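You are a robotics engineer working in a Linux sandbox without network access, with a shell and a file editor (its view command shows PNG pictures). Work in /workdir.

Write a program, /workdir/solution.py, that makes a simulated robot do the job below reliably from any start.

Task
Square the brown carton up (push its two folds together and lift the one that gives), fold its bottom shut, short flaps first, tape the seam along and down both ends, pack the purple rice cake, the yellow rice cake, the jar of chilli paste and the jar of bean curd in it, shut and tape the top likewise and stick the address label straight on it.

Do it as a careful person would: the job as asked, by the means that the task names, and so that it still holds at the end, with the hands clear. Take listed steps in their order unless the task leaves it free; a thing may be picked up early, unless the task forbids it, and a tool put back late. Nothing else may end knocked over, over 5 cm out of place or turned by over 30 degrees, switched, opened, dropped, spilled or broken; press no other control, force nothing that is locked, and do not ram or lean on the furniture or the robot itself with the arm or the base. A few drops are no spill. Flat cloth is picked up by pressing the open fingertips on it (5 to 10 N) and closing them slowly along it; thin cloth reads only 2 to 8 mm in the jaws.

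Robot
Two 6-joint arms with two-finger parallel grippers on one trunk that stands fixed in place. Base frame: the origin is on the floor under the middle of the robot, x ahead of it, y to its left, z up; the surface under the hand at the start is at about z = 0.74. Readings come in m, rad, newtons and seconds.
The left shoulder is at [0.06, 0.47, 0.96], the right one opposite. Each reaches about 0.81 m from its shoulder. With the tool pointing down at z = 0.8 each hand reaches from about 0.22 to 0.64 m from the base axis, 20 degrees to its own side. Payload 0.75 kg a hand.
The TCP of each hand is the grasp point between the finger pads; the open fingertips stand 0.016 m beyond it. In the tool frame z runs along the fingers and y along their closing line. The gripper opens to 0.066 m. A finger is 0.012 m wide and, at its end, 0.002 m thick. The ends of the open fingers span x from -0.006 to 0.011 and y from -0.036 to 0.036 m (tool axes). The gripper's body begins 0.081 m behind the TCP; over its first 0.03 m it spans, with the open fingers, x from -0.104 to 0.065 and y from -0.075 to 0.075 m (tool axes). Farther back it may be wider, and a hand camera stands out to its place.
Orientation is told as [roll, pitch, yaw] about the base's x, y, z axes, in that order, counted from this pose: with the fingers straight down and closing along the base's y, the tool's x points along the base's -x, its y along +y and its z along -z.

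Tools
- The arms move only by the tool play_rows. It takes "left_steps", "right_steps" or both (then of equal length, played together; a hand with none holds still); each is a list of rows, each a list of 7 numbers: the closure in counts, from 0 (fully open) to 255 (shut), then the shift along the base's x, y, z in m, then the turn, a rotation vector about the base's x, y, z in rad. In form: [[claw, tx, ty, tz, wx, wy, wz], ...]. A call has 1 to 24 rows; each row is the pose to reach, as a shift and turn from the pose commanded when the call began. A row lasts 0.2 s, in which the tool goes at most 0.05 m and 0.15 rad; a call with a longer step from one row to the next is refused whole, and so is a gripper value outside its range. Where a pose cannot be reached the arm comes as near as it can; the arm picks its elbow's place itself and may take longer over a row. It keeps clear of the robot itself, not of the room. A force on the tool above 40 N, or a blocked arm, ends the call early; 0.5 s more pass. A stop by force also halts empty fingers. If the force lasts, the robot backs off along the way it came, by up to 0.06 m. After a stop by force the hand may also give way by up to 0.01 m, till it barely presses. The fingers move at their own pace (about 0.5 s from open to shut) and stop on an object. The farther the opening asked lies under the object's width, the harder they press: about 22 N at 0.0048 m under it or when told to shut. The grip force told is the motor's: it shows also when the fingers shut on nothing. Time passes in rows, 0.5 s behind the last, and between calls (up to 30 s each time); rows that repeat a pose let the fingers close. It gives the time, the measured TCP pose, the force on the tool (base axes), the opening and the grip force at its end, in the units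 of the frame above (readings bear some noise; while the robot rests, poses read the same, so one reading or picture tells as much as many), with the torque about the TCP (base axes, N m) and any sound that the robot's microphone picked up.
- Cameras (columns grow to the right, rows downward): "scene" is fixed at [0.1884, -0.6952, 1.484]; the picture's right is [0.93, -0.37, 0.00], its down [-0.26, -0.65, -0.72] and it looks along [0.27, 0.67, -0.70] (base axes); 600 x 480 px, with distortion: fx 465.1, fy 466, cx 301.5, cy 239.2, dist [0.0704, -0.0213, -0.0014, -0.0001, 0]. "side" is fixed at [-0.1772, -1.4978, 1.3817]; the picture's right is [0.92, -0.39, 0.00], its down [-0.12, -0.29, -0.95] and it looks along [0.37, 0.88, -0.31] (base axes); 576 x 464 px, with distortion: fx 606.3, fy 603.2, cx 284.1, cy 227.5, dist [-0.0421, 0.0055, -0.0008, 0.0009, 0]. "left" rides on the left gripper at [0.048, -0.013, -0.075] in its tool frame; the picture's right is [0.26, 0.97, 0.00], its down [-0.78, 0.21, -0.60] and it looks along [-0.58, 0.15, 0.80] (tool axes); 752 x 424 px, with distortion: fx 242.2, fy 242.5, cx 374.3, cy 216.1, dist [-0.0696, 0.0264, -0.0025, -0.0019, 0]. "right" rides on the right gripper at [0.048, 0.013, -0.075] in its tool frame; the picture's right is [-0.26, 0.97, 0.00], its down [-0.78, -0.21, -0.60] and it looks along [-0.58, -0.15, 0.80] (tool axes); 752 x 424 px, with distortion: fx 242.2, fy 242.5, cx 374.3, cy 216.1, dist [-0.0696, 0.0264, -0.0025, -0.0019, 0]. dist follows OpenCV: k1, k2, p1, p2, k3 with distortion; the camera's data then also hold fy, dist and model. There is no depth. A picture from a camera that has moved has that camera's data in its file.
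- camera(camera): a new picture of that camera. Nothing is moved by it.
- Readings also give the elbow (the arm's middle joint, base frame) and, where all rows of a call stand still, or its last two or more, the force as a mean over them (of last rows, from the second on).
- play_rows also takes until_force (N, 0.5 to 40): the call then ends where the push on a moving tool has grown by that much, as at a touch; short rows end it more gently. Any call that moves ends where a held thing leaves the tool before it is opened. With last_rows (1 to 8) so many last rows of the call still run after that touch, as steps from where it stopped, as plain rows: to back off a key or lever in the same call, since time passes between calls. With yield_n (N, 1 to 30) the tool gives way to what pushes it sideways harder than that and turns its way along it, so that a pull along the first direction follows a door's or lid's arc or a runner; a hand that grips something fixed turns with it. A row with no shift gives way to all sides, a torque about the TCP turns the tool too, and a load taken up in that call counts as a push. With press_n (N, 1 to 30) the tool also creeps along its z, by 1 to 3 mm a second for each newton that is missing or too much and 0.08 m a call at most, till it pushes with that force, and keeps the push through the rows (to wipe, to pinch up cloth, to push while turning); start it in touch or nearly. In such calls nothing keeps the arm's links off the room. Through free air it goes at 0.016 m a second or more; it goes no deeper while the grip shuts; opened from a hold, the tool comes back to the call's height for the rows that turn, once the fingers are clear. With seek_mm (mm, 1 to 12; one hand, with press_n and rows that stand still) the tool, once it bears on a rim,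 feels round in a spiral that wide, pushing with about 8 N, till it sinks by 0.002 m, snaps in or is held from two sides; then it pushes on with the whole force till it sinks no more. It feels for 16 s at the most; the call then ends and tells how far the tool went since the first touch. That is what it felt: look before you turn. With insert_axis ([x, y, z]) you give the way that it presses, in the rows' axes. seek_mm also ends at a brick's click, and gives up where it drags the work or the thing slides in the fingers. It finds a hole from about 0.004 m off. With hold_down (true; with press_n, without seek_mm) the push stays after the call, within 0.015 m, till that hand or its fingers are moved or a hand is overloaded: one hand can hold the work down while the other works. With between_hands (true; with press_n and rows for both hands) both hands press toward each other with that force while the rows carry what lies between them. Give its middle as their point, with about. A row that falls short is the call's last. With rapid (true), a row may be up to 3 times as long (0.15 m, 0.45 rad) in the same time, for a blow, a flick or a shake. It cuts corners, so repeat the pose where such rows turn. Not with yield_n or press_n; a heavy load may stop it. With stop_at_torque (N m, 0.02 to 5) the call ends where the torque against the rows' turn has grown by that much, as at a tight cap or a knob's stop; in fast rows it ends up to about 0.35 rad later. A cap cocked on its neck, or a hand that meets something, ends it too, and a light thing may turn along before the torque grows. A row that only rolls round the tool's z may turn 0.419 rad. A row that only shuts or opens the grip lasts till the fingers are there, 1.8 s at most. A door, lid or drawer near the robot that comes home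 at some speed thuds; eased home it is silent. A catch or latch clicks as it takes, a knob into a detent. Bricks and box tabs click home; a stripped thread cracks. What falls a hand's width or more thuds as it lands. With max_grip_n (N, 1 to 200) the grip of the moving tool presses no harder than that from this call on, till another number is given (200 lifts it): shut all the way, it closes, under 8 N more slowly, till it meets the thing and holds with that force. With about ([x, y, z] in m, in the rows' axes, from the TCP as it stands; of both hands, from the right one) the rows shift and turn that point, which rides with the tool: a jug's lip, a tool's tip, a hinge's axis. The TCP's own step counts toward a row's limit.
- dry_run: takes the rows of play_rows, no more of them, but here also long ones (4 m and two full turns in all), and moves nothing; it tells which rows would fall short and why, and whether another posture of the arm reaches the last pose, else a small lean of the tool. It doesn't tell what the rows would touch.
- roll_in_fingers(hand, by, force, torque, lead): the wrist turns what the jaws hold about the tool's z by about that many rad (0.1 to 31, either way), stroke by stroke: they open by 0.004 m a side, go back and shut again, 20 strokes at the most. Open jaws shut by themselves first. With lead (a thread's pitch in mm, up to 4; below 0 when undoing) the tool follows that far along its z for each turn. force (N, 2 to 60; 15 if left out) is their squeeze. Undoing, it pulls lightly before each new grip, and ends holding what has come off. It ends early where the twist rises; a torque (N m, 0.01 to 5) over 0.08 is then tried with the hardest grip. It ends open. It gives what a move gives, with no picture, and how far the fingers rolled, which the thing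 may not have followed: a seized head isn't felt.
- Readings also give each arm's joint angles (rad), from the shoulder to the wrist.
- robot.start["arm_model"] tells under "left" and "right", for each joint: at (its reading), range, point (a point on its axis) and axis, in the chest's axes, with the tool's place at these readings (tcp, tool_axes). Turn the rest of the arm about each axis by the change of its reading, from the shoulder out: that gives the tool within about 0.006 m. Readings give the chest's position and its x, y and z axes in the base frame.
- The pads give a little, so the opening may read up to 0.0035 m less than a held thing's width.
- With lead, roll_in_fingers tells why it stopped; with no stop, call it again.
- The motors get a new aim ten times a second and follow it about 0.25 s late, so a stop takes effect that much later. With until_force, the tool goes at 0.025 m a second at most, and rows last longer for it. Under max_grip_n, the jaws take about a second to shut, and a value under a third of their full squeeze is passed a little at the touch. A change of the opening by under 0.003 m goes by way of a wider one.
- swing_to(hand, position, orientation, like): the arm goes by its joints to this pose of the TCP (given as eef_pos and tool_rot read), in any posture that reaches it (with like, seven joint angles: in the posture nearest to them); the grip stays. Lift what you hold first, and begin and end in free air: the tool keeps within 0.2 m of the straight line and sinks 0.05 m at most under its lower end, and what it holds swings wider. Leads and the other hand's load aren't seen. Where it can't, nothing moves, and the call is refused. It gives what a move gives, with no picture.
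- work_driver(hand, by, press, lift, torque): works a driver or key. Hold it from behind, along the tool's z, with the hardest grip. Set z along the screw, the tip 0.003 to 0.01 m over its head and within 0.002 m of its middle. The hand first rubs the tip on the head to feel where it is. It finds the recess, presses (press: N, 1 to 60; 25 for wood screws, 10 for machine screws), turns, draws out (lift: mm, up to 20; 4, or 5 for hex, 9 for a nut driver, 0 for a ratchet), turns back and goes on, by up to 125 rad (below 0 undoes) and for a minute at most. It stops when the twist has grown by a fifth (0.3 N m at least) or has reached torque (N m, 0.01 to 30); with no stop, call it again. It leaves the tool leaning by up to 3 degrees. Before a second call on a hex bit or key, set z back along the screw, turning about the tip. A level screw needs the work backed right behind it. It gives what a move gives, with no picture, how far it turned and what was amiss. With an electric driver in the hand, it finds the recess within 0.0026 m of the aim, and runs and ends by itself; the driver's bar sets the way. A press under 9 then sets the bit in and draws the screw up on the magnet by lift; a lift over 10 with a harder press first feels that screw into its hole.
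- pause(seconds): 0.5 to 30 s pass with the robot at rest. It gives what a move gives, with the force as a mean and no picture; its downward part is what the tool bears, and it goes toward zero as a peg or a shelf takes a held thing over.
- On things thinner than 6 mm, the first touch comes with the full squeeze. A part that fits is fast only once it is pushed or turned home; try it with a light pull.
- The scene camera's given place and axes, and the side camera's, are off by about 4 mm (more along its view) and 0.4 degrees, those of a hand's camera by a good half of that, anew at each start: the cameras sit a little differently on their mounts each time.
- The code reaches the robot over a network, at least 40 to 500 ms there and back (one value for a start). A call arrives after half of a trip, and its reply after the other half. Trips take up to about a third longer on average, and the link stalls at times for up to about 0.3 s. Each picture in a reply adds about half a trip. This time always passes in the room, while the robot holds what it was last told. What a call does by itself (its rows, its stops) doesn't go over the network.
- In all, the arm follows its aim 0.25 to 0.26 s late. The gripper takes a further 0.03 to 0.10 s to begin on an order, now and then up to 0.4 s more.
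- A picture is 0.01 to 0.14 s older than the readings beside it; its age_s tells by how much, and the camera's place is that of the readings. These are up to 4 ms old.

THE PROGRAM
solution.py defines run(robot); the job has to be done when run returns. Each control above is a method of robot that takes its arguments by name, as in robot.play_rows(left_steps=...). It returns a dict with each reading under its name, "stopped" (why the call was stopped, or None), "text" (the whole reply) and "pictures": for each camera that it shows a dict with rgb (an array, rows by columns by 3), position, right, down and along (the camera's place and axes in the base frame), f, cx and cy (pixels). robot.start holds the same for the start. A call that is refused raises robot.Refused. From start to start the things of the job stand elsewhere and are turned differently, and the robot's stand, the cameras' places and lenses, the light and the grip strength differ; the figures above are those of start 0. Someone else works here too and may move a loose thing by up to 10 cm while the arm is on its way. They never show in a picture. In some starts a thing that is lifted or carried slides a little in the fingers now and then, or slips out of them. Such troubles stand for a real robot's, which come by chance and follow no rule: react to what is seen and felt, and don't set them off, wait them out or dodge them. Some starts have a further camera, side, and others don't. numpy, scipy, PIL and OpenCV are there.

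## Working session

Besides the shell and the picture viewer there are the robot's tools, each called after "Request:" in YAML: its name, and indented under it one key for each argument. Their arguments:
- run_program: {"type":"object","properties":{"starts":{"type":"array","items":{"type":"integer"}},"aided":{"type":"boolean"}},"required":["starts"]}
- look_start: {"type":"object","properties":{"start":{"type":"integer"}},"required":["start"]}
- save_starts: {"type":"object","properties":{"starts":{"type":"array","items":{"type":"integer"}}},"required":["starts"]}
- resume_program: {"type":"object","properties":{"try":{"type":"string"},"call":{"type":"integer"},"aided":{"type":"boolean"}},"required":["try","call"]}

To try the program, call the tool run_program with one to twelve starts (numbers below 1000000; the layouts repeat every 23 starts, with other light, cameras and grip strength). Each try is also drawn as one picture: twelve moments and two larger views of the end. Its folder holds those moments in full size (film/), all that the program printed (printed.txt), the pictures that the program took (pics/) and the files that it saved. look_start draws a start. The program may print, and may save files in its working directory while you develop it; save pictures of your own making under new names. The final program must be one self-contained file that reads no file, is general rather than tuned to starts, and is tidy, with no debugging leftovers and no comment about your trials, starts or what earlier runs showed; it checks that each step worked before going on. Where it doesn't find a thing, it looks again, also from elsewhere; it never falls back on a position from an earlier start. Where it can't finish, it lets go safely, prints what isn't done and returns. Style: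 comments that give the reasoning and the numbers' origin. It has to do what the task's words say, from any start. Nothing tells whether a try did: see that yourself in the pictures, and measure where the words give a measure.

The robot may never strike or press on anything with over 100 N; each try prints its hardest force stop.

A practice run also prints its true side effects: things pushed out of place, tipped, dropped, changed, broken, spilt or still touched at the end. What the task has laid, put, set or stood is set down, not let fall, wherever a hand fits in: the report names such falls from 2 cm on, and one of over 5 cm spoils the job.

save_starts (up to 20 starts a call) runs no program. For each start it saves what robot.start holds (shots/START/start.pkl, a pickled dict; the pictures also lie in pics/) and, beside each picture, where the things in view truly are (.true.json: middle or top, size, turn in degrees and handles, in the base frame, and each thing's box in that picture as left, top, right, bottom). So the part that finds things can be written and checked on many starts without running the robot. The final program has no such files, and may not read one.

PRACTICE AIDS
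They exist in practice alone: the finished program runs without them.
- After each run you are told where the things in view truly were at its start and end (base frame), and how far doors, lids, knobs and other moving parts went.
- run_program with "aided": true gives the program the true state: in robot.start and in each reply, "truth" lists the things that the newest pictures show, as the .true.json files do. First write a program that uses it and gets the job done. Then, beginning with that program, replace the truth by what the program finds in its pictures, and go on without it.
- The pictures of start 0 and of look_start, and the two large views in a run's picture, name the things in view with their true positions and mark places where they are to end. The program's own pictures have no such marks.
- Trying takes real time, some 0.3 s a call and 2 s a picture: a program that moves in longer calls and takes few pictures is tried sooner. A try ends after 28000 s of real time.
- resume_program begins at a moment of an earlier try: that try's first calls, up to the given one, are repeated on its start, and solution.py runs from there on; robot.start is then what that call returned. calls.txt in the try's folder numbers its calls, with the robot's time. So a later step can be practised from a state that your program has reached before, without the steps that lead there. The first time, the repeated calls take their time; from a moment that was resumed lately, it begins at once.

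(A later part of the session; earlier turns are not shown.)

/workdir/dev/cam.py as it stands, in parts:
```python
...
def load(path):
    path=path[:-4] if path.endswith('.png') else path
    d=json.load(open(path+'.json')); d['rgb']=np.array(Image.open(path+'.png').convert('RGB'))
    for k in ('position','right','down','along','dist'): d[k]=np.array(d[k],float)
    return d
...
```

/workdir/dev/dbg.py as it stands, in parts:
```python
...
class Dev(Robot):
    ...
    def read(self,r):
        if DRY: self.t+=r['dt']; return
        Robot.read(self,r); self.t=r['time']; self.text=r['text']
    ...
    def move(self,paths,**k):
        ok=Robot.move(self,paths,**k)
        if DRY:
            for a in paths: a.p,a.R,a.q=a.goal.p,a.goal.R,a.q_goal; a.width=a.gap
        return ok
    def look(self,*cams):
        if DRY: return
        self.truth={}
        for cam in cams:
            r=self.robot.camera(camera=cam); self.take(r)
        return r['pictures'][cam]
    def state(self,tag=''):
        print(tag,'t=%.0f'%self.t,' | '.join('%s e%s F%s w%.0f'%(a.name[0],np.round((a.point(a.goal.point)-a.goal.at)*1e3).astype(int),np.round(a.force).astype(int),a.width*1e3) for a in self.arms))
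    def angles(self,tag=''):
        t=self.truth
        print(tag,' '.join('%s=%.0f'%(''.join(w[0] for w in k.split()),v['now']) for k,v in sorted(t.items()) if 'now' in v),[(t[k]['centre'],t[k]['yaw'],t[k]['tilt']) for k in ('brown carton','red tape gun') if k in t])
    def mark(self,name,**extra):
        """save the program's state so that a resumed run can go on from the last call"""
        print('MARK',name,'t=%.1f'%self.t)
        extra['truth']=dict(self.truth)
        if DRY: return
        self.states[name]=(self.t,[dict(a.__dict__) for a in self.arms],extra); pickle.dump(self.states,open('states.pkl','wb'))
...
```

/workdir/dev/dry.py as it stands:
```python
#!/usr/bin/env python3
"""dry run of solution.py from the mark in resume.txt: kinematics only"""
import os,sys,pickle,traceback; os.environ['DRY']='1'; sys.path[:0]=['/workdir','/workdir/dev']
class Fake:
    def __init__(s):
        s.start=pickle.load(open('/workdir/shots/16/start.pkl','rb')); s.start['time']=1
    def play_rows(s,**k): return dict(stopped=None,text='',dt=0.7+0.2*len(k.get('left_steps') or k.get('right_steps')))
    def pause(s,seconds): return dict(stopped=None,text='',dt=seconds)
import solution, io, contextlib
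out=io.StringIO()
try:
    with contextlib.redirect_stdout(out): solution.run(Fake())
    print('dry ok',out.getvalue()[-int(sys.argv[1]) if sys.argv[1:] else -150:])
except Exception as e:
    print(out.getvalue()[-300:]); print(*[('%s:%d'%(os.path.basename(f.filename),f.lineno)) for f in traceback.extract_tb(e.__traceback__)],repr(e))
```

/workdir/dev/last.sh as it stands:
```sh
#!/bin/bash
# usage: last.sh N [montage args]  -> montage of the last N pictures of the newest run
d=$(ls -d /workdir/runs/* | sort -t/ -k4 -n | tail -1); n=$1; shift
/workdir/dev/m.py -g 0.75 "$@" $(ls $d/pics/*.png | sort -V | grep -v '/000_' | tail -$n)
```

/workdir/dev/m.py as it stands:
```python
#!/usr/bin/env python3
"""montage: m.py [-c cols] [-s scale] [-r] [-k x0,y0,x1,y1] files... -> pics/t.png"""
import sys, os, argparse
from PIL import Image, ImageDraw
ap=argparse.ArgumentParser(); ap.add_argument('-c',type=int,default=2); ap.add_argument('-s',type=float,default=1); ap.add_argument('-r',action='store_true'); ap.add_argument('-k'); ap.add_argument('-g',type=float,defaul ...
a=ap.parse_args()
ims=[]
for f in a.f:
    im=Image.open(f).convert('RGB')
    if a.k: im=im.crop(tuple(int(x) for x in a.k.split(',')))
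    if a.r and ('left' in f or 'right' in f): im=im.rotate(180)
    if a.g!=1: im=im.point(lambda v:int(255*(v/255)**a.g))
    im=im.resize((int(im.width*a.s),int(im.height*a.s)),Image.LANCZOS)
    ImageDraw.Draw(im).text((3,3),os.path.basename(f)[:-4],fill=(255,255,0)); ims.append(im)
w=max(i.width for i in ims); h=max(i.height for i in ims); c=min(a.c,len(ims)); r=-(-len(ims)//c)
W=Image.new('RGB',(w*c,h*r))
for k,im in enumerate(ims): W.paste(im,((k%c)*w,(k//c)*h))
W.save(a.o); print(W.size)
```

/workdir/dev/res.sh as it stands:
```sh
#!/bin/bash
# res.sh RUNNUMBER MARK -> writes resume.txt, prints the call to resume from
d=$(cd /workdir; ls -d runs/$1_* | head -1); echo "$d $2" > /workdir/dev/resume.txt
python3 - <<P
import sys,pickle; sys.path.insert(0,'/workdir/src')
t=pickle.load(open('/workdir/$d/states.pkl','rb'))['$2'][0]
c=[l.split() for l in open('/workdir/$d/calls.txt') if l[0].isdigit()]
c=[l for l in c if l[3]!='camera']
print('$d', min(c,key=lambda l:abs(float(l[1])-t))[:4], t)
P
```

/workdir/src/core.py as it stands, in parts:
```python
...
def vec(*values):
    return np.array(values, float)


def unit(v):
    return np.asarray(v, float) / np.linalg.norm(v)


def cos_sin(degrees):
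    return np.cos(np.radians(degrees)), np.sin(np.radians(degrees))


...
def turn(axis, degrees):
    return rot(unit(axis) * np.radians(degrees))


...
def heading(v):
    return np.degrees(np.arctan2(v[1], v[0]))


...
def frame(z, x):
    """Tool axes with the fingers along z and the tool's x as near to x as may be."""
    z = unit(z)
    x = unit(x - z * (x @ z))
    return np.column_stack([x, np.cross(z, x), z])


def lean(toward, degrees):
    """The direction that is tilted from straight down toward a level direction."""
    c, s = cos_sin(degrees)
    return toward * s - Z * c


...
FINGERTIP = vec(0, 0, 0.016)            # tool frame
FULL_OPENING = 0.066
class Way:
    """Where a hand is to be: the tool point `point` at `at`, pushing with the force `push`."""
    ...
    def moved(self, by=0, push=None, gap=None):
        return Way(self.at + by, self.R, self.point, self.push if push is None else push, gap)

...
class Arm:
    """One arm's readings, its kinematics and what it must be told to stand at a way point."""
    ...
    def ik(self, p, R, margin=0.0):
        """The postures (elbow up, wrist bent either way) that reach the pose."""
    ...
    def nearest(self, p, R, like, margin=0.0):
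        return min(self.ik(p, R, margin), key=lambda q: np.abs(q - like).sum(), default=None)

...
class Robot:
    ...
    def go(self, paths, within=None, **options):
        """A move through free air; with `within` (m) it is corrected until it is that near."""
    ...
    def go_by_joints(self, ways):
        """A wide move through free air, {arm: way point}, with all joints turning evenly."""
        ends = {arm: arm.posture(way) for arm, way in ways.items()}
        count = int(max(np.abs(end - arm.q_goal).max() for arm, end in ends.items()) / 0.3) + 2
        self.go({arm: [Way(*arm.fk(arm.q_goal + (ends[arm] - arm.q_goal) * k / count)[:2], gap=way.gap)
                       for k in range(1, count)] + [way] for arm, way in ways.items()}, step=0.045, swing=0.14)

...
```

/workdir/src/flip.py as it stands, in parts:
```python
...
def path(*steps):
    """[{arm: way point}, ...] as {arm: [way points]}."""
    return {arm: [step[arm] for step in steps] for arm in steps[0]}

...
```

Request:
resume_program:
  try: "047_start16"
  call: 153
  aided: true

```text
start 16: the program crashed; ended at 297 s after 27 calls; force stops 0; side effects: pc carton is still touched; pc carton back is still touched; picture: runs/051_start16/film.png
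truly, at the start (base frame, m): brown carton middle [0.41, -0.015, 0.742], turned -90.0 degrees; purple rice cake middle [0.335, 0.185, 0.758], turned -87.0 degrees; brown carton inside top [0.36, -0.015, 0.828], turned -90.0 degrees; yellow rice cake middle [0.302, 0.298, 0.758], turned -35.0 degrees; jar of chilli paste middle [0.42, 0.278, 0.769], turned 174.0 degrees; jar of bean curd middle [0.616, 0.156, 0.769], turned 180.0 degrees; address label middle [0.515, 0.285, 0.815], turned -90.0 degrees; brown carton left bottom flap middle [0.315, 0.02, 0.749], turned to 0.0 degrees (shut 90.0, open 0.0); brown carton front bottom flap middle [0.311, -0.015, 0.742], turned to 0.0 degrees (shut 90.0, open 0.0); brown carton left wall middle [0.41, 0.02, 0.749], turned to 2.0 degrees (shut 90.0, open 0.0); brown carton back bottom flap middle [0.311, -0.185, 0.752], turned to 0.0 degrees (shut 90.0, open 0.0); brown carton back wall middle [0.41, -0.185, 0.752], turned to 178.0 degrees (shut 90.0, open 0.0); brown carton left top flap middle [0.505, 0.02, 0.749], turned to 0.0 degrees (shut 90.0, open 0.0); brown carton front top flap middle [0.509, -0.015, 0.742], turned to 0.0 degrees (shut 90.0, open 0.0); brown carton right bottom flap middle [0.315, -0.22, 0.745], turned to -0.0 degrees (shut 90.0, open 0.0); brown carton right wall middle [0.41, -0.22, 0.745], turned to 2.0 degrees (shut 90.0, open 0.0)
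truly, at the end (base frame, m): brown carton middle [0.392, -0.178, 0.922], turned -32.0 degrees; purple rice cake middle [0.335, 0.185, 0.758], turned -87.0 degrees; brown carton inside top [0.462, -0.126, 0.971], turned -32.0 degrees; yellow rice cake middle [0.302, 0.298, 0.758], turned -35.0 degrees; jar of chilli paste middle [0.42, 0.278, 0.769], turned 174.0 degrees; jar of bean curd middle [0.616, 0.156, 0.769], turned 180.0 degrees; address label middle [0.515, 0.285, 0.815], turned -90.0 degrees; brown carton left wall middle [0.358, -0.055, 0.995], turned to 87.7 degrees (shut 90.0, open 0.0); brown carton back wall middle [0.496, -0.04, 0.934], turned to 92.3 degrees (shut 90.0, open 0.0); brown carton left bottom flap middle [0.409, -0.095, 1.014], turned to 90.0 degrees (shut 90.0, open 0.0); brown carton front top flap middle [0.352, -0.14, 0.84], turned to 0.5 degrees (shut 90.0, open 0.0); brown carton left top flap middle [0.319, -0.019, 0.916], turned to 0.0 degrees (shut 90.0, open 0.0); brown carton back top flap middle [0.456, -0.002, 0.852], turned to 0.6 degrees (shut 90.0, open 0.0); brown carton front bottom flap middle [0.44, -0.164, 0.972], turned to 90.2 degrees (shut 90.0, open 0.0); brown carton back bottom flap middle [0.494, -0.096, 0.976], turned to 90.2 degrees (shut 90.0, open 0.0); brown carton right bottom flap middle [0.522, -0.161, 0.927], turned to 91.6 degrees (shut 90.0, open 0.0)
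truly, parts that move: brown carton left bottom flap turns from 90 (shut) to 0 (open) degrees: 0 at the start, 0 to 90 on the way, 90 at the end; brown carton front bottom flap turns from 90 (shut) to 0 (open) degrees: 0 at the start, 0 to 90.3 on the way, 90.2 at the end; brown carton left wall turns from 90 (shut) to 0 (open) degrees: 2 at the start, 2 to 87.7 on the way, 87.7 at the end; brown carton back bottom flap turns from 90 (shut) to 0 (open) degrees: 0 at the start, 0 to 90.3 on the way, 90.2 at the end; brown carton back wall turns from 90 (shut) to 0 (open) degrees: 178 at the start, 92.3 to 178 on the way, 92.3 at the end; brown carton left top flap turns from 90 (shut) to 0 (open) degrees: 0 at the start, 0 to 0 on the way, 0 at the end; brown carton front top flap turns from 90 (shut) to 0 (open) degrees: 0 at the start, 0 to 1.1 on the way, 0.5 at the end; brown carton right bottom flap turns from 90 (shut) to 0 (open) degrees: -0 at the start, -0 to 92 on the way, 91.6 at the end
gun: phi 55 roller [ 0.138 -0.008 -0.001] psi 59 tilt 92 gun: phi 55 roller [ 0.132  0.002 -0.062] psi 53 tilt 89  t=254 l e[-2  5  1] F[ 1  0 18] w65 | r e[ 8 -7 -2] F[-5  2 -3] w22
above bbf=90 bw=92 fbf=90 ftf=1 lbf=90 ltf=0 lw=88 rbf=92 [([0.349, -0.147, 0.881], -34.0, 90), ([0.435, -0.414, 0.838], 11.0, 20)]
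down bbf=90 bw=92 fbf=90 ftf=1 lbf=90 ltf=0 lw=88 rbf=92 [([0.349, -0.147, 0.881], -34.0, 90), ([0.445, -0.414, 0.769], 10.0, 1)]
 t=280 l e[0 3 0] F[ 0 -2  0] w65 | r e[12  1  0] F[-1 -1 -1] w22
gun back bbf=90 btf=1 bw=92 fbf=90 ftf=1 lbf=90 ltf=0 lw=88 rbf=92 [([0.349, -0.147, 0.881], -34.0, 90)]
MARK gunback t=285.1
clamped bbf=90 btf=1 bw=92 fbf=90 ftf=0 lbf=90 ltf=0 lw=88 rbf=92 [([0.347, -0.152, 0.881], -34.0, 90)]
 t=293 l e[-2 -3  0] F[3 8 0] w0 | r e[-2 -1  1] F[-5 -9  1] w0
0.9 bbf=90 btf=1 bw=92 fbf=90 ftf=0 lbf=90 ltf=0 lw=88 rbf=92 [([0.358, -0.161, 0.902], -35.0, 87)]
 t=295 l e[-2 -1 -4] F[ 5  5 -1] w0 | r e[-3  2  1] F[-4 -6 -2] w0
0.96 bbf=90 btf=1 bw=92 fbf=90 ftf=0 lbf=90 ltf=0 lw=88 rbf=92 [([0.392, -0.178, 0.922], -32.0, 85)]
 t=297 l e[-2 -3  0] F[ 0  8 -1] w0 | r e[-2  0  0] F[-4 -5 -3] w0
Traceback (most recent call last):
  File "solution.py", line 31, in run
    b.move({a:clamp(a,x,z,0,7) for a in b.arms},step=0.012); b.look('side'); b.angles(z); b.state()
    ~~~~~~^^^^^^^^^^^^^^^^^^^^^^^^^^^^^^^^^^^^^^^^^^^^^^^^^
  File "/workdir/dev/dbg.py", line 23, in move
    ok=Robot.move(self,paths,**k)
  File "/workdir/src/core.py", line 234, in move
    plans = {arm: arm.plan(ways[arm][1:] + ways[arm][-1:] * hold) for arm in paths}
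                  ~~~~~~~~^^^^^^^^^^^^^^^^^^^^^^^^^^^^^^^^^^^^^^^
  File "/workdir/src/core.py", line 203, in plan
    raise Failed("the %s hand cannot reach %s" % (self.name, np.round(way.p, 3)))
core.Failed: the left hand cannot reach [0.455 0.01  0.989]
```

```bash
cd /workdir; ls runs/051_start16/pics; dev/last.sh 9 -c 3 -s 0.8
```

```text
192_side.json
192_side.png
194_side.json
194_side.png
199_left.json
199_left.png
204_side.json
204_side.png
206_side.json
206_side.png
210_side.json
210_side.png
217_side.json
217_side.png
219_side.json
219_side.png
221_side.json
221_side.png
(1803, 1113)
```

View /workdir/pics/t.png

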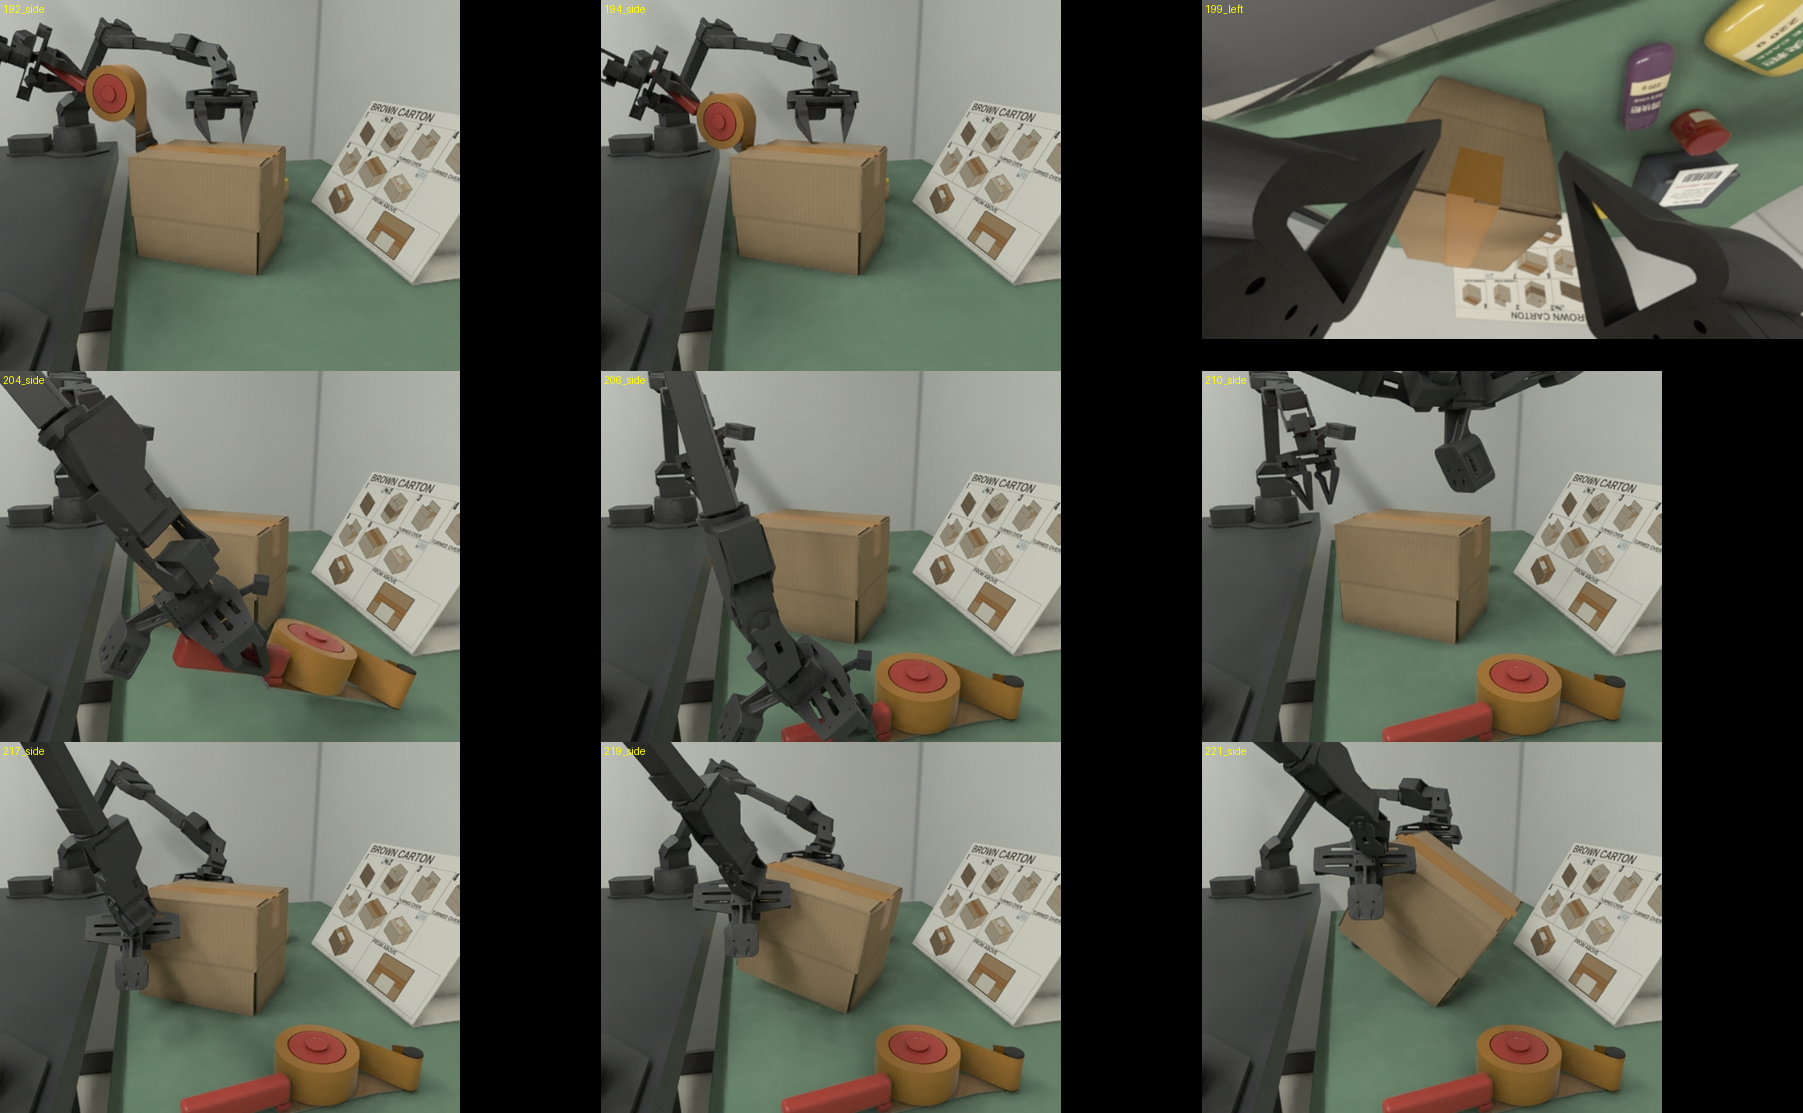

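```bash
cd /workdir
cat > dev/flip3.py <<'E'
import sys,pickle; sys.path.insert(0,'/workdir/src')
from square import *
np.set_printoptions(precision=0,suppress=True,linewidth=200)
S=pickle.load(open('/workdir/shots/16/start.pkl','rb')); arms=[Arm('left',S),Arm('right',S)]
for a in arms:
  for xs in (1,-1):
    for sg in (1,-1):
      for midyaw in (-30,-10):
        out=None
        for k0 in (0,1):
          q=None; Q=[]
          for th in np.arange(0,181,5):
            w=np.sin(np.radians(th)); u=turn(Z,-30+(midyaw+30)*w)@X; v=np.cross(Z,u); i=-v*a.side
            C=vec(0.40,-0.08+0.05*th/180,0.8685-0.06*th/180+0.09*w**0.5)
            c,s=cos_sin(42*cos_sin(th)[0]); R=turn(v,sg*th)@frame(i*c-Z*s,Z*xs)
            wy=Way(C-i*0.087,R,FINGERTIP)
            if q is None:
                sol=[x for x in a.ik(wy.p,wy.R) if (x[4]>0)==(k0==0)]
                q=sol[0] if sol else None
            else: q=a.nearest(wy.p,wy.R,q)
            if q is None: break
            Q.append(q)
          if q is None: continue
          Q=np.degrees(Q)
          if np.abs(np.diff(Q,axis=0)).max()>40: continue
          print(a.name,'x',xs,'dir',sg,'midyaw',midyaw,'k',k0,Q.min(0)[2:],Q.max(0)[2:],'step',np.abs(np.diff(Q,axis=0)).max().round())
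E
python3 dev/flip3.py; dev/res.sh 051 gunback
```

```text
left x 1 dir 1 midyaw -10 k 1 [  37. -131.  -93.  -96.] [108. -64. -46.  70.] step 10.0
left x 1 dir -1 midyaw -10 k 0 [  48.   49.   43. -110.] [105. 115.  91.  84.] step 12.0
left x -1 dir 1 midyaw -10 k 0 [ 37.  49.  46. -96.] [108. 116.  93.  70.] step 10.0
left x -1 dir -1 midyaw -10 k 1 [  48. -131.  -91. -110.] [105. -65. -43.  84.] step 12.0
right x 1 dir 1 midyaw -30 k 1 [ 129.  -93.  -76. -134.] [145.  33. -14.  19.] step 26.0
right x 1 dir 1 midyaw -10 k 1 [ 118. -101.  -78. -134.] [140.  -4. -15.  19.] step 27.0
right x 1 dir -1 midyaw -10 k 0 [ 116.   88.   10. -161.] [142. 163.  78.  53.] step 28.0
right x -1 dir -1 midyaw -10 k 1 [ 116.  -92.  -78. -161.] [142. -17. -10.  53.] step 28.0
runs/051_start16 ['169', '285.1', 's', 'play_rows'] 285.1
```

```bash
cd /workdir; cat > src/over.py <<'E'
from tape import *

def turn_over(b, centre, u, end, end_u, rep=None):
    """Turn the carton from its top flaps onto its bottom."""
    left, right = b.arms
    grip = 0.08

    def ways(t, force=7.0, out=0.0, up=0.0):
        c, s = cos_sin(180 * t)
        along = unit(u + (end_u - u) * t)
        along = turn(Z, (-10 - heading(along)) * s) @ along
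        v = np.cross(Z, along)
        at = centre + (end - centre) * t + Z * (np.interp(t, [0, 1], [HEIGHT + FLAP - grip, grip]) + up)
        pitch = 42 * c
        R = turn(v, -180 * t) @ frame(lean(-v, 90 - pitch), Z)
        half = WIDTH / 2 + 0.002 + out
        return {left: Way(at + v * (half + 0.007 * abs(cos_sin(pitch)[1])), R, (0.002, 0, 0.016), -v * force, FULL_OPENING),
                right: Way(at - v * half, frame(lean(turn(Z, 20) @ v, 60), Z), (0.008, 0, 0.016), v * force, 0.0)}

    b.go_by_joints(ways(0, 0, 0.04, 0.12))
    b.go(ways(0, 0, 0.015), within=0.002)
    b.move(ways(0), step=0.005); rep('clamped')
    for ts in ((0, 0.05, 0.1, 0.2, 0.3), (0.4, 0.5), (0.6, 0.7, 0.8), (0.9, 1)):
        b.move(path(*[ways(t, up=0.03 + 0.065 * cos_sin(180 * t)[1] ** 0.5) for t in ts]), step=0.015); rep(ts[-1])
    b.move(ways(1, up=-0.002), step=0.008); rep('down')
    b.go(path(ways(1, 0, 0.02), ways(1, 0, 0.04, 0.04)))
E
cat > solution.py <<'E'
import sys; sys.path.insert(0,'/workdir/dev')
from dbg import *
from over import *
def run(robot):
    b=Dev(robot); L,Rr=b.arms
    C,u=[b.extra[k] for k in ('C','u')]; C=C+Z*TABLE
    def rep(tag): b.look('side'); b.angles(tag); b.state()
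    end_u=turn(Z,-30)@X; end=vec(0.40,-0.03,TABLE)
    turn_over(b,C,u,end,end_u,rep); rep('free')
    b.mark('upright',C=end,u=end_u)
E
dev/dry.py
```

```text
dry.py:12 solution.py:9 over.py:20 core.py:299 core.py:179 Failed('the left hand cannot reach [0.478 0.044 0.986]')
```

```bash
cd /workdir; python3 - <<'E'
s=open('src/over.py').read()
s=s.replace("turn(v, -180 * t) @","turn(v, -20 - 180 * t) @").replace("grip = 0.08","grip = 0.085").replace("ways(0, 0, 0.04, 0.12)","ways(0, 0, 0.04, 0.1)")
open('src/over.py','w').write(s)
E
dev/dry.py
```

```text
dry ok tf=1 lbf=90 ltf=0 lw=88 rbf=92 [([0.349, -0.147, 0.881], -34.0, 90)]
 t=22 l e[0 0 0] F[ 0  0 -2] w66 | r e[0 0 0] F[ 0 -1 -1] w0
MARK upright t=22.1
```

Request:
resume_program:
  try: "051_start16"
  call: 169
  aided: true

```text
start 16: the program ran to its end; ended at 309 s after 19 calls; force stops 0; side effects: none; picture: runs/052_start16/film.png
truly, at the start (base frame, m): brown carton middle [0.41, -0.015, 0.742], turned -90.0 degrees; purple rice cake middle [0.335, 0.185, 0.758], turned -87.0 degrees; brown carton inside top [0.36, -0.015, 0.828], turned -90.0 degrees; yellow rice cake middle [0.302, 0.298, 0.758], turned -35.0 degrees; jar of chilli paste middle [0.42, 0.278, 0.769], turned 174.0 degrees; jar of bean curd middle [0.616, 0.156, 0.769], turned 180.0 degrees; address label middle [0.515, 0.285, 0.815], turned -90.0 degrees; brown carton left bottom flap middle [0.315, 0.02, 0.749], turned to 0.0 degrees (shut 90.0, open 0.0); brown carton front bottom flap middle [0.311, -0.015, 0.742], turned to 0.0 degrees (shut 90.0, open 0.0); brown carton left wall middle [0.41, 0.02, 0.749], turned to 2.0 degrees (shut 90.0, open 0.0); brown carton back bottom flap middle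 [0.311, -0.185, 0.752], turned to 0.0 degrees (shut 90.0, open 0.0); brown carton back wall middle [0.41, -0.185, 0.752], turned to 178.0 degrees (shut 90.0, open 0.0); brown carton left top flap middle [0.505, 0.02, 0.749], turned to 0.0 degrees (shut 90.0, open 0.0); brown carton front top flap middle [0.509, -0.015, 0.742], turned to 0.0 degrees (shut 90.0, open 0.0); brown carton right bottom flap middle [0.315, -0.22, 0.745], turned to -0.0 degrees (shut 90.0, open 0.0); brown carton right wall middle [0.41, -0.22, 0.745], turned to 2.0 degrees (shut 90.0, open 0.0)
truly, at the end (base frame, m): brown carton middle [0.282, -0.059, 0.797], turned 144.0 degrees; purple rice cake middle [0.335, 0.185, 0.758], turned -87.0 degrees; yellow rice cake middle [0.302, 0.298, 0.758], turned -35.0 degrees; jar of chilli paste middle [0.42, 0.278, 0.769], turned 174.0 degrees; jar of bean curd middle [0.616, 0.156, 0.769], turned 180.0 degrees; address label middle [0.515, 0.285, 0.815], turned -90.0 degrees; brown carton back top flap middle [0.377, 0.085, 0.896], turned to 1.2 degrees (shut 90.0, open 0.0); brown carton front top flap middle [0.282, -0.06, 0.896], turned to -1.2 degrees (shut 90.0, open 0.0); brown carton back wall middle [0.378, 0.086, 0.797], turned to 92.3 degrees (shut 90.0, open 0.0); brown carton left top flap middle [0.429, -0.057, 0.892], turned to 0.3 degrees (shut 90.0, open 0.0); brown carton left wall middle [0.429, -0.057, 0.797], turned to 87.7 degrees (shut 90.0, open 0.0); brown carton front bottom flap middle [0.307, -0.024, 0.742], turned to 90.2 degrees (shut 90.0, open 0.0); brown carton left bottom flap middle [0.393, -0.034, 0.746], turned to 89.9 degrees (shut 90.0, open 0.0); brown carton back bottom flap middle [0.353, 0.051, 0.742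], turned to 90.1 degrees (shut 90.0, open 0.0); label feeder middle [0.541, 0.285, 0.777], turned -90.0 degrees; brown carton right top flap middle [0.231, 0.084, 0.892], turned to -0.3 degrees (shut 90.0, open 0.0)
truly, parts that move: brown carton left bottom flap turns from 90 (shut) to 0 (open) degrees: 0 at the start, 0 to 90 on the way, 89.9 at the end; brown carton front bottom flap turns from 90 (shut) to 0 (open) degrees: 0 at the start, 0 to 90.3 on the way, 90.2 at the end; brown carton left wall turns from 90 (shut) to 0 (open) degrees: 2 at the start, 2 to 87.7 on the way, 87.7 at the end; brown carton back bottom flap turns from 90 (shut) to 0 (open) degrees: 0 at the start, 0 to 90.3 on the way, 90.1 at the end; brown carton back wall turns from 90 (shut) to 0 (open) degrees: 178 at the start, 92.3 to 178 on the way, 92.3 at the end; brown carton left top flap turns from 90 (shut) to 0 (open) degrees: 0 at the start, 0 to 0.3 on the way, 0.3 at the end; brown carton front top flap turns from 90 (shut) to 0 (open) degrees: 0 at the start, -1.9 to 1.1 on the way, -1.2 at the end; brown carton right bottom flap turns from 90 (shut) to 0 (open) degrees: -0 at the start, -0 to 92 on the way, 89.9 at the end
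clamped bbf=90 btf=1 bw=92 fbf=90 ftf=-2 lbf=90 ltf=0 lw=88 rbf=92 [([0.376, -0.174, 0.881], -41.0, 90)]
 t=294 l e[ 0  2 -4] F[ 6 10  0] w66 | r e[ 3 -1  3] F[ -8 -13   6] w0
0.3 bbf=90 btf=1 bw=92 fbf=90 ftf=-1 lbf=90 ltf=0 lw=88 rbf=91 [([0.407, -0.161, 0.959], -25.0, 94)]
 t=298 l e[-2 -2 -4] F[3 6 0] w66 | r e[-2 -2 -1] F[-5 -8  0] w0
0.5 bbf=90 btf=1 bw=92 fbf=90 ftf=-1 lbf=90 ltf=0 lw=88 rbf=91 [([0.409, -0.15, 0.976], -20.0, 88)]
 t=300 l e[-2 -3 -2] F[-2  7  1] w66 | r e[-1 -2 -1] F[-4 -9 -1] w0
0.8 bbf=90 btf=1 bw=92 fbf=90 ftf=-1 lbf=90 ltf=0 lw=88 rbf=90 [([0.354, -0.124, 0.939], -114.0, 77)]
 t=304 l e[-1 -4 -1] F[ 2  5 -1] w66 | r e[-1 -1 -2] F[ 2 -4 -3] w0
1 bbf=90 btf=1 bw=92 fbf=90 ftf=-1 lbf=90 ltf=0 lw=88 rbf=90 rw=88 [([0.327, -0.094, 0.881], 163.0, 82)]
 t=306 l e[-3 -1 -3] F[ 3  6 -1] w66 | r e[ 3 -2  0] F[-2 -6  0] w0
down bbf=90 btf=1 bw=92 fbf=90 ftf=-1 lbf=90 ltf=0 lw=88 rbf=90 rw=88 [([0.328, -0.087, 0.869], 154.0, 87)]
 t=308 l e[1 1 0] F[4 6 1] w66 | r e[4 2 8] F[-4 -6  5] w0
free bbf=90 btf=1 bw=92 fbf=90 ftf=-1 lbf=90 ltf=0 lw=88 rtf=-0 [([0.282, -0.059, 0.797], 144.0, 90)]
 t=309 l e[ 1  0 -4] F[ 0 -1 -2] w66 | r e[ 1 -1  0] F[ 2  1 -1] w0
MARK upright t=309.0
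```

```bash
cd /workdir; dev/last.sh 9 -c 4 -s 0.7
```

```text
(1612, 648)
```

View /workdir/pics/t.png

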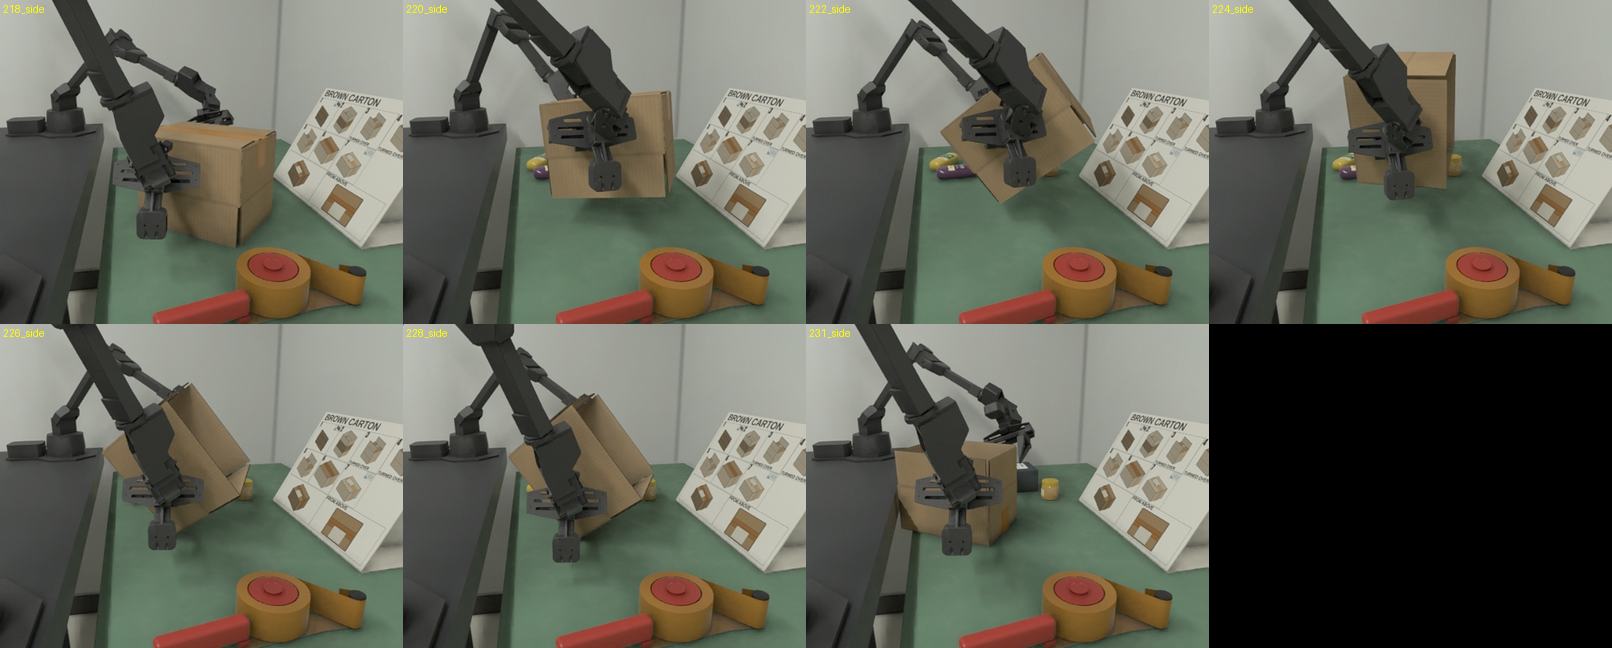

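```bash
cd /workdir; python3 - <<'E'
s=open('src/over.py').read()
s=s.replace("    b.go_by_joints(ways(0, 0, 0.04, 0.1))\n","    b.go_by_joints({left: Way(vec(0.33, 0.2, 1.05), DOWN)})\n    b.go_by_joints(ways(0, 0, 0.04, 0.1)); rep('above')\n").replace("force=7.0","force=9.0").replace("(0, 0.05, 0.1, 0.2, 0.3), (0.4, 0.5), (0.6, 0.7, 0.8)","(0, 0.05, 0.1), (0.2, 0.3), (0.4, 0.5), (0.6, 0.7, 0.8)")
open('src/over.py','w').write(s)
s=open('solution.py').read()
s=s.replace("    end_u=","    b.go({L:L.goal.moved(Z*0.08+Y*0.03)})\n    end_u=")
open('solution.py','w').write(s)
E
dev/dry.py
```

```text
dry ok tf=1 lbf=90 ltf=0 lw=88 rbf=92 [([0.349, -0.147, 0.881], -34.0, 90)]
 t=25 l e[0 0 0] F[ 0  0 -2] w66 | r e[0 0 0] F[ 0 -1 -1] w0
MARK upright t=25.2
```

Request:
resume_program:
  try: "051_start16"
  call: 169
  aided: true

```text
start 16: the program ran to its end; ended at 312 s after 24 calls; force stops 0; side effects: none; picture: runs/053_start16/film.png
truly, at the start (base frame, m): brown carton middle [0.41, -0.015, 0.742], turned -90.0 degrees; purple rice cake middle [0.335, 0.185, 0.758], turned -87.0 degrees; brown carton inside top [0.36, -0.015, 0.828], turned -90.0 degrees; yellow rice cake middle [0.302, 0.298, 0.758], turned -35.0 degrees; jar of chilli paste middle [0.42, 0.278, 0.769], turned 174.0 degrees; jar of bean curd middle [0.616, 0.156, 0.769], turned 180.0 degrees; address label middle [0.515, 0.285, 0.815], turned -90.0 degrees; brown carton left bottom flap middle [0.315, 0.02, 0.749], turned to 0.0 degrees (shut 90.0, open 0.0); brown carton front bottom flap middle [0.311, -0.015, 0.742], turned to 0.0 degrees (shut 90.0, open 0.0); brown carton left wall middle [0.41, 0.02, 0.749], turned to 2.0 degrees (shut 90.0, open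 0.0); brown carton back bottom flap middle [0.311, -0.185, 0.752], turned to 0.0 degrees (shut 90.0, open 0.0); brown carton back wall middle [0.41, -0.185, 0.752], turned to 178.0 degrees (shut 90.0, open 0.0); brown carton left top flap middle [0.505, 0.02, 0.749], turned to 0.0 degrees (shut 90.0, open 0.0); brown carton front top flap middle [0.509, -0.015, 0.742], turned to 0.0 degrees (shut 90.0, open 0.0); brown carton right bottom flap middle [0.315, -0.22, 0.745], turned to -0.0 degrees (shut 90.0, open 0.0); brown carton right wall middle [0.41, -0.22, 0.745], turned to 2.0 degrees (shut 90.0, open 0.0)
truly, at the end (base frame, m): brown carton middle [0.357, -0.108, 0.797], turned 150.0 degrees; purple rice cake middle [0.335, 0.185, 0.758], turned -87.0 degrees; yellow rice cake middle [0.302, 0.298, 0.758], turned -35.0 degrees; jar of chilli paste middle [0.42, 0.278, 0.769], turned 174.0 degrees; jar of bean curd middle [0.616, 0.156, 0.769], turned 180.0 degrees; address label middle [0.515, 0.285, 0.815], turned -90.0 degrees; brown carton back top flap middle [0.438, 0.045, 0.896], turned to 0.9 degrees (shut 90.0, open 0.0); brown carton front top flap middle [0.356, -0.109, 0.896], turned to -1.3 degrees (shut 90.0, open 0.0); brown carton back wall middle [0.438, 0.046, 0.797], turned to 92.3 degrees (shut 90.0, open 0.0); brown carton front bottom flap middle [0.378, -0.07, 0.742], turned to 90.2 degrees (shut 90.0, open 0.0); brown carton back bottom flap middle [0.416, 0.008, 0.742], turned to 90.2 degrees (shut 90.0, open 0.0); brown carton right top flap middle [0.292, 0.03, 0.892], turned to 0.0 degrees (shut 90.0, open 0.0); brown carton left top flap middle [0.503, -0.092, 0.892], turned to 0.0 degrees (shut 90.0, open 0.0); brown carton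 right wall middle [0.292, 0.03, 0.797], turned to 87.7 degrees (shut 90.0, open 0.0); brown carton left bottom flap middle [0.465, -0.072, 0.746], turned to 89.9 degrees (shut 90.0, open 0.0); brown carton right bottom flap middle [0.33, 0.01, 0.746], turned to 89.9 degrees (shut 90.0, open 0.0)
truly, parts that move: brown carton left bottom flap turns from 90 (shut) to 0 (open) degrees: 0 at the start, 0 to 90 on the way, 89.9 at the end; brown carton front bottom flap turns from 90 (shut) to 0 (open) degrees: 0 at the start, 0 to 90.3 on the way, 90.2 at the end; brown carton left wall turns from 90 (shut) to 0 (open) degrees: 2 at the start, 2 to 87.8 on the way, 87.7 at the end; brown carton back bottom flap turns from 90 (shut) to 0 (open) degrees: 0 at the start, 0 to 90.3 on the way, 90.2 at the end; brown carton back wall turns from 90 (shut) to 0 (open) degrees: 178 at the start, 92.3 to 178 on the way, 92.3 at the end; brown carton left top flap turns from 90 (shut) to 0 (open) degrees: 0 at the start, 0 to 0 on the way, 0 at the end; brown carton front top flap turns from 90 (shut) to 0 (open) degrees: 0 at the start, -1.7 to 0.7 on the way, -1.3 at the end; brown carton right bottom flap turns from 90 (shut) to 0 (open) degrees: -0 at the start, -0 to 91.9 on the way, 89.9 at the end
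above bbf=90 btf=1 bw=92 fbf=90 ftf=1 lbf=90 lw=88 rbf=92 rw=88 [([0.348, -0.16, 0.881], -31.0, 90)]
 t=291 l e[0 2 0] F[-4  3  0] w65 | r e[ 2  3 -1] F[0 0 1] w0
clamped bbf=90 btf=1 bw=92 fbf=90 ftf=-2 lbf=90 ltf=0 lw=88 rbf=92 [([0.353, -0.15, 0.881], -33.0, 90)]
 t=296 l e[ 2 -2  0] F[ 6  7 -1] w66 | r e[0 2 4] F[-10 -10   5] w0
0.1 bbf=90 btf=1 bw=92 fbf=90 ftf=-1 lbf=90 ltf=0 lw=88 rbf=92 [([0.354, -0.147, 0.94], -26.0, 90)]
 t=298 l e[ 0 -2 -5] F[ 8  5 -2] w66 | r e[-3  1 -2] F[-6 -8  0] w0
0.3 bbf=90 btf=1 bw=92 fbf=90 ftf=-1 lbf=90 ltf=0 lw=88 rbf=91 [([0.356, -0.138, 0.953], -15.0, 91)]
 t=301 l e[-3 -2 -4] F[2 8 1] w66 | r e[ 0  0 -1] F[ -5 -10   0] w0
0.5 bbf=90 btf=1 bw=92 fbf=90 ftf=-1 lbf=90 ltf=0 lw=88 rbf=90 [([0.35, -0.13, 0.94], 156.0, 90)]
 t=303 l e[-3 -4 -1] F[ 0 10  2] w66 | r e[ 0 -2 -1] F[ -5 -10  -2] w0
0.8 bbf=90 btf=1 bw=92 fbf=90 ftf=-1 lbf=90 lw=88 rbf=90 rtf=0 rw=88 [([0.353, -0.106, 0.864], 164.0, 80)]
 t=306 l e[ 0 -5 -2] F[3 9 0] w66 | r e[ 0 -1 -3] F[ 0 -6 -3] w0
1 bbf=90 btf=1 bw=92 fbf=90 ftf=-1 lbf=90 lw=88 rbf=90 rtf=0 rw=88 [([0.363, -0.104, 0.813], 151.0, 83)]
 t=309 l e[-5 -1 -4] F[5 8 1] w66 | r e[ 3 -2  1] F[-3 -8  0] w0
down bbf=90 btf=1 bw=92 fbf=90 ftf=-1 lbf=90 lw=88 rbf=90 rtf=0 rw=88 [([0.365, -0.102, 0.797], 150.0, 88)]
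 t=310 l e[ 1  3 -2] F[6 9 2] w66 | r e[6 3 9] F[ -6 -10   5] w0
free bbf=90 btf=1 bw=92 fbf=90 ftf=-1 lbf=90 ltf=0 rbf=90 rtf=0 rw=88 [([0.357, -0.108, 0.797], 150.0, 90)]
 t=312 l e[ 0  1 -6] F[-1  1 -1] w66 | r e[ 0  0 -1] F[ 1  1 -2] w0
MARK upright t=311.8
```

```bash
cd /workdir; dev/last.sh 9 -c 3 -s 0.7
```

```text
(1209, 972)
```

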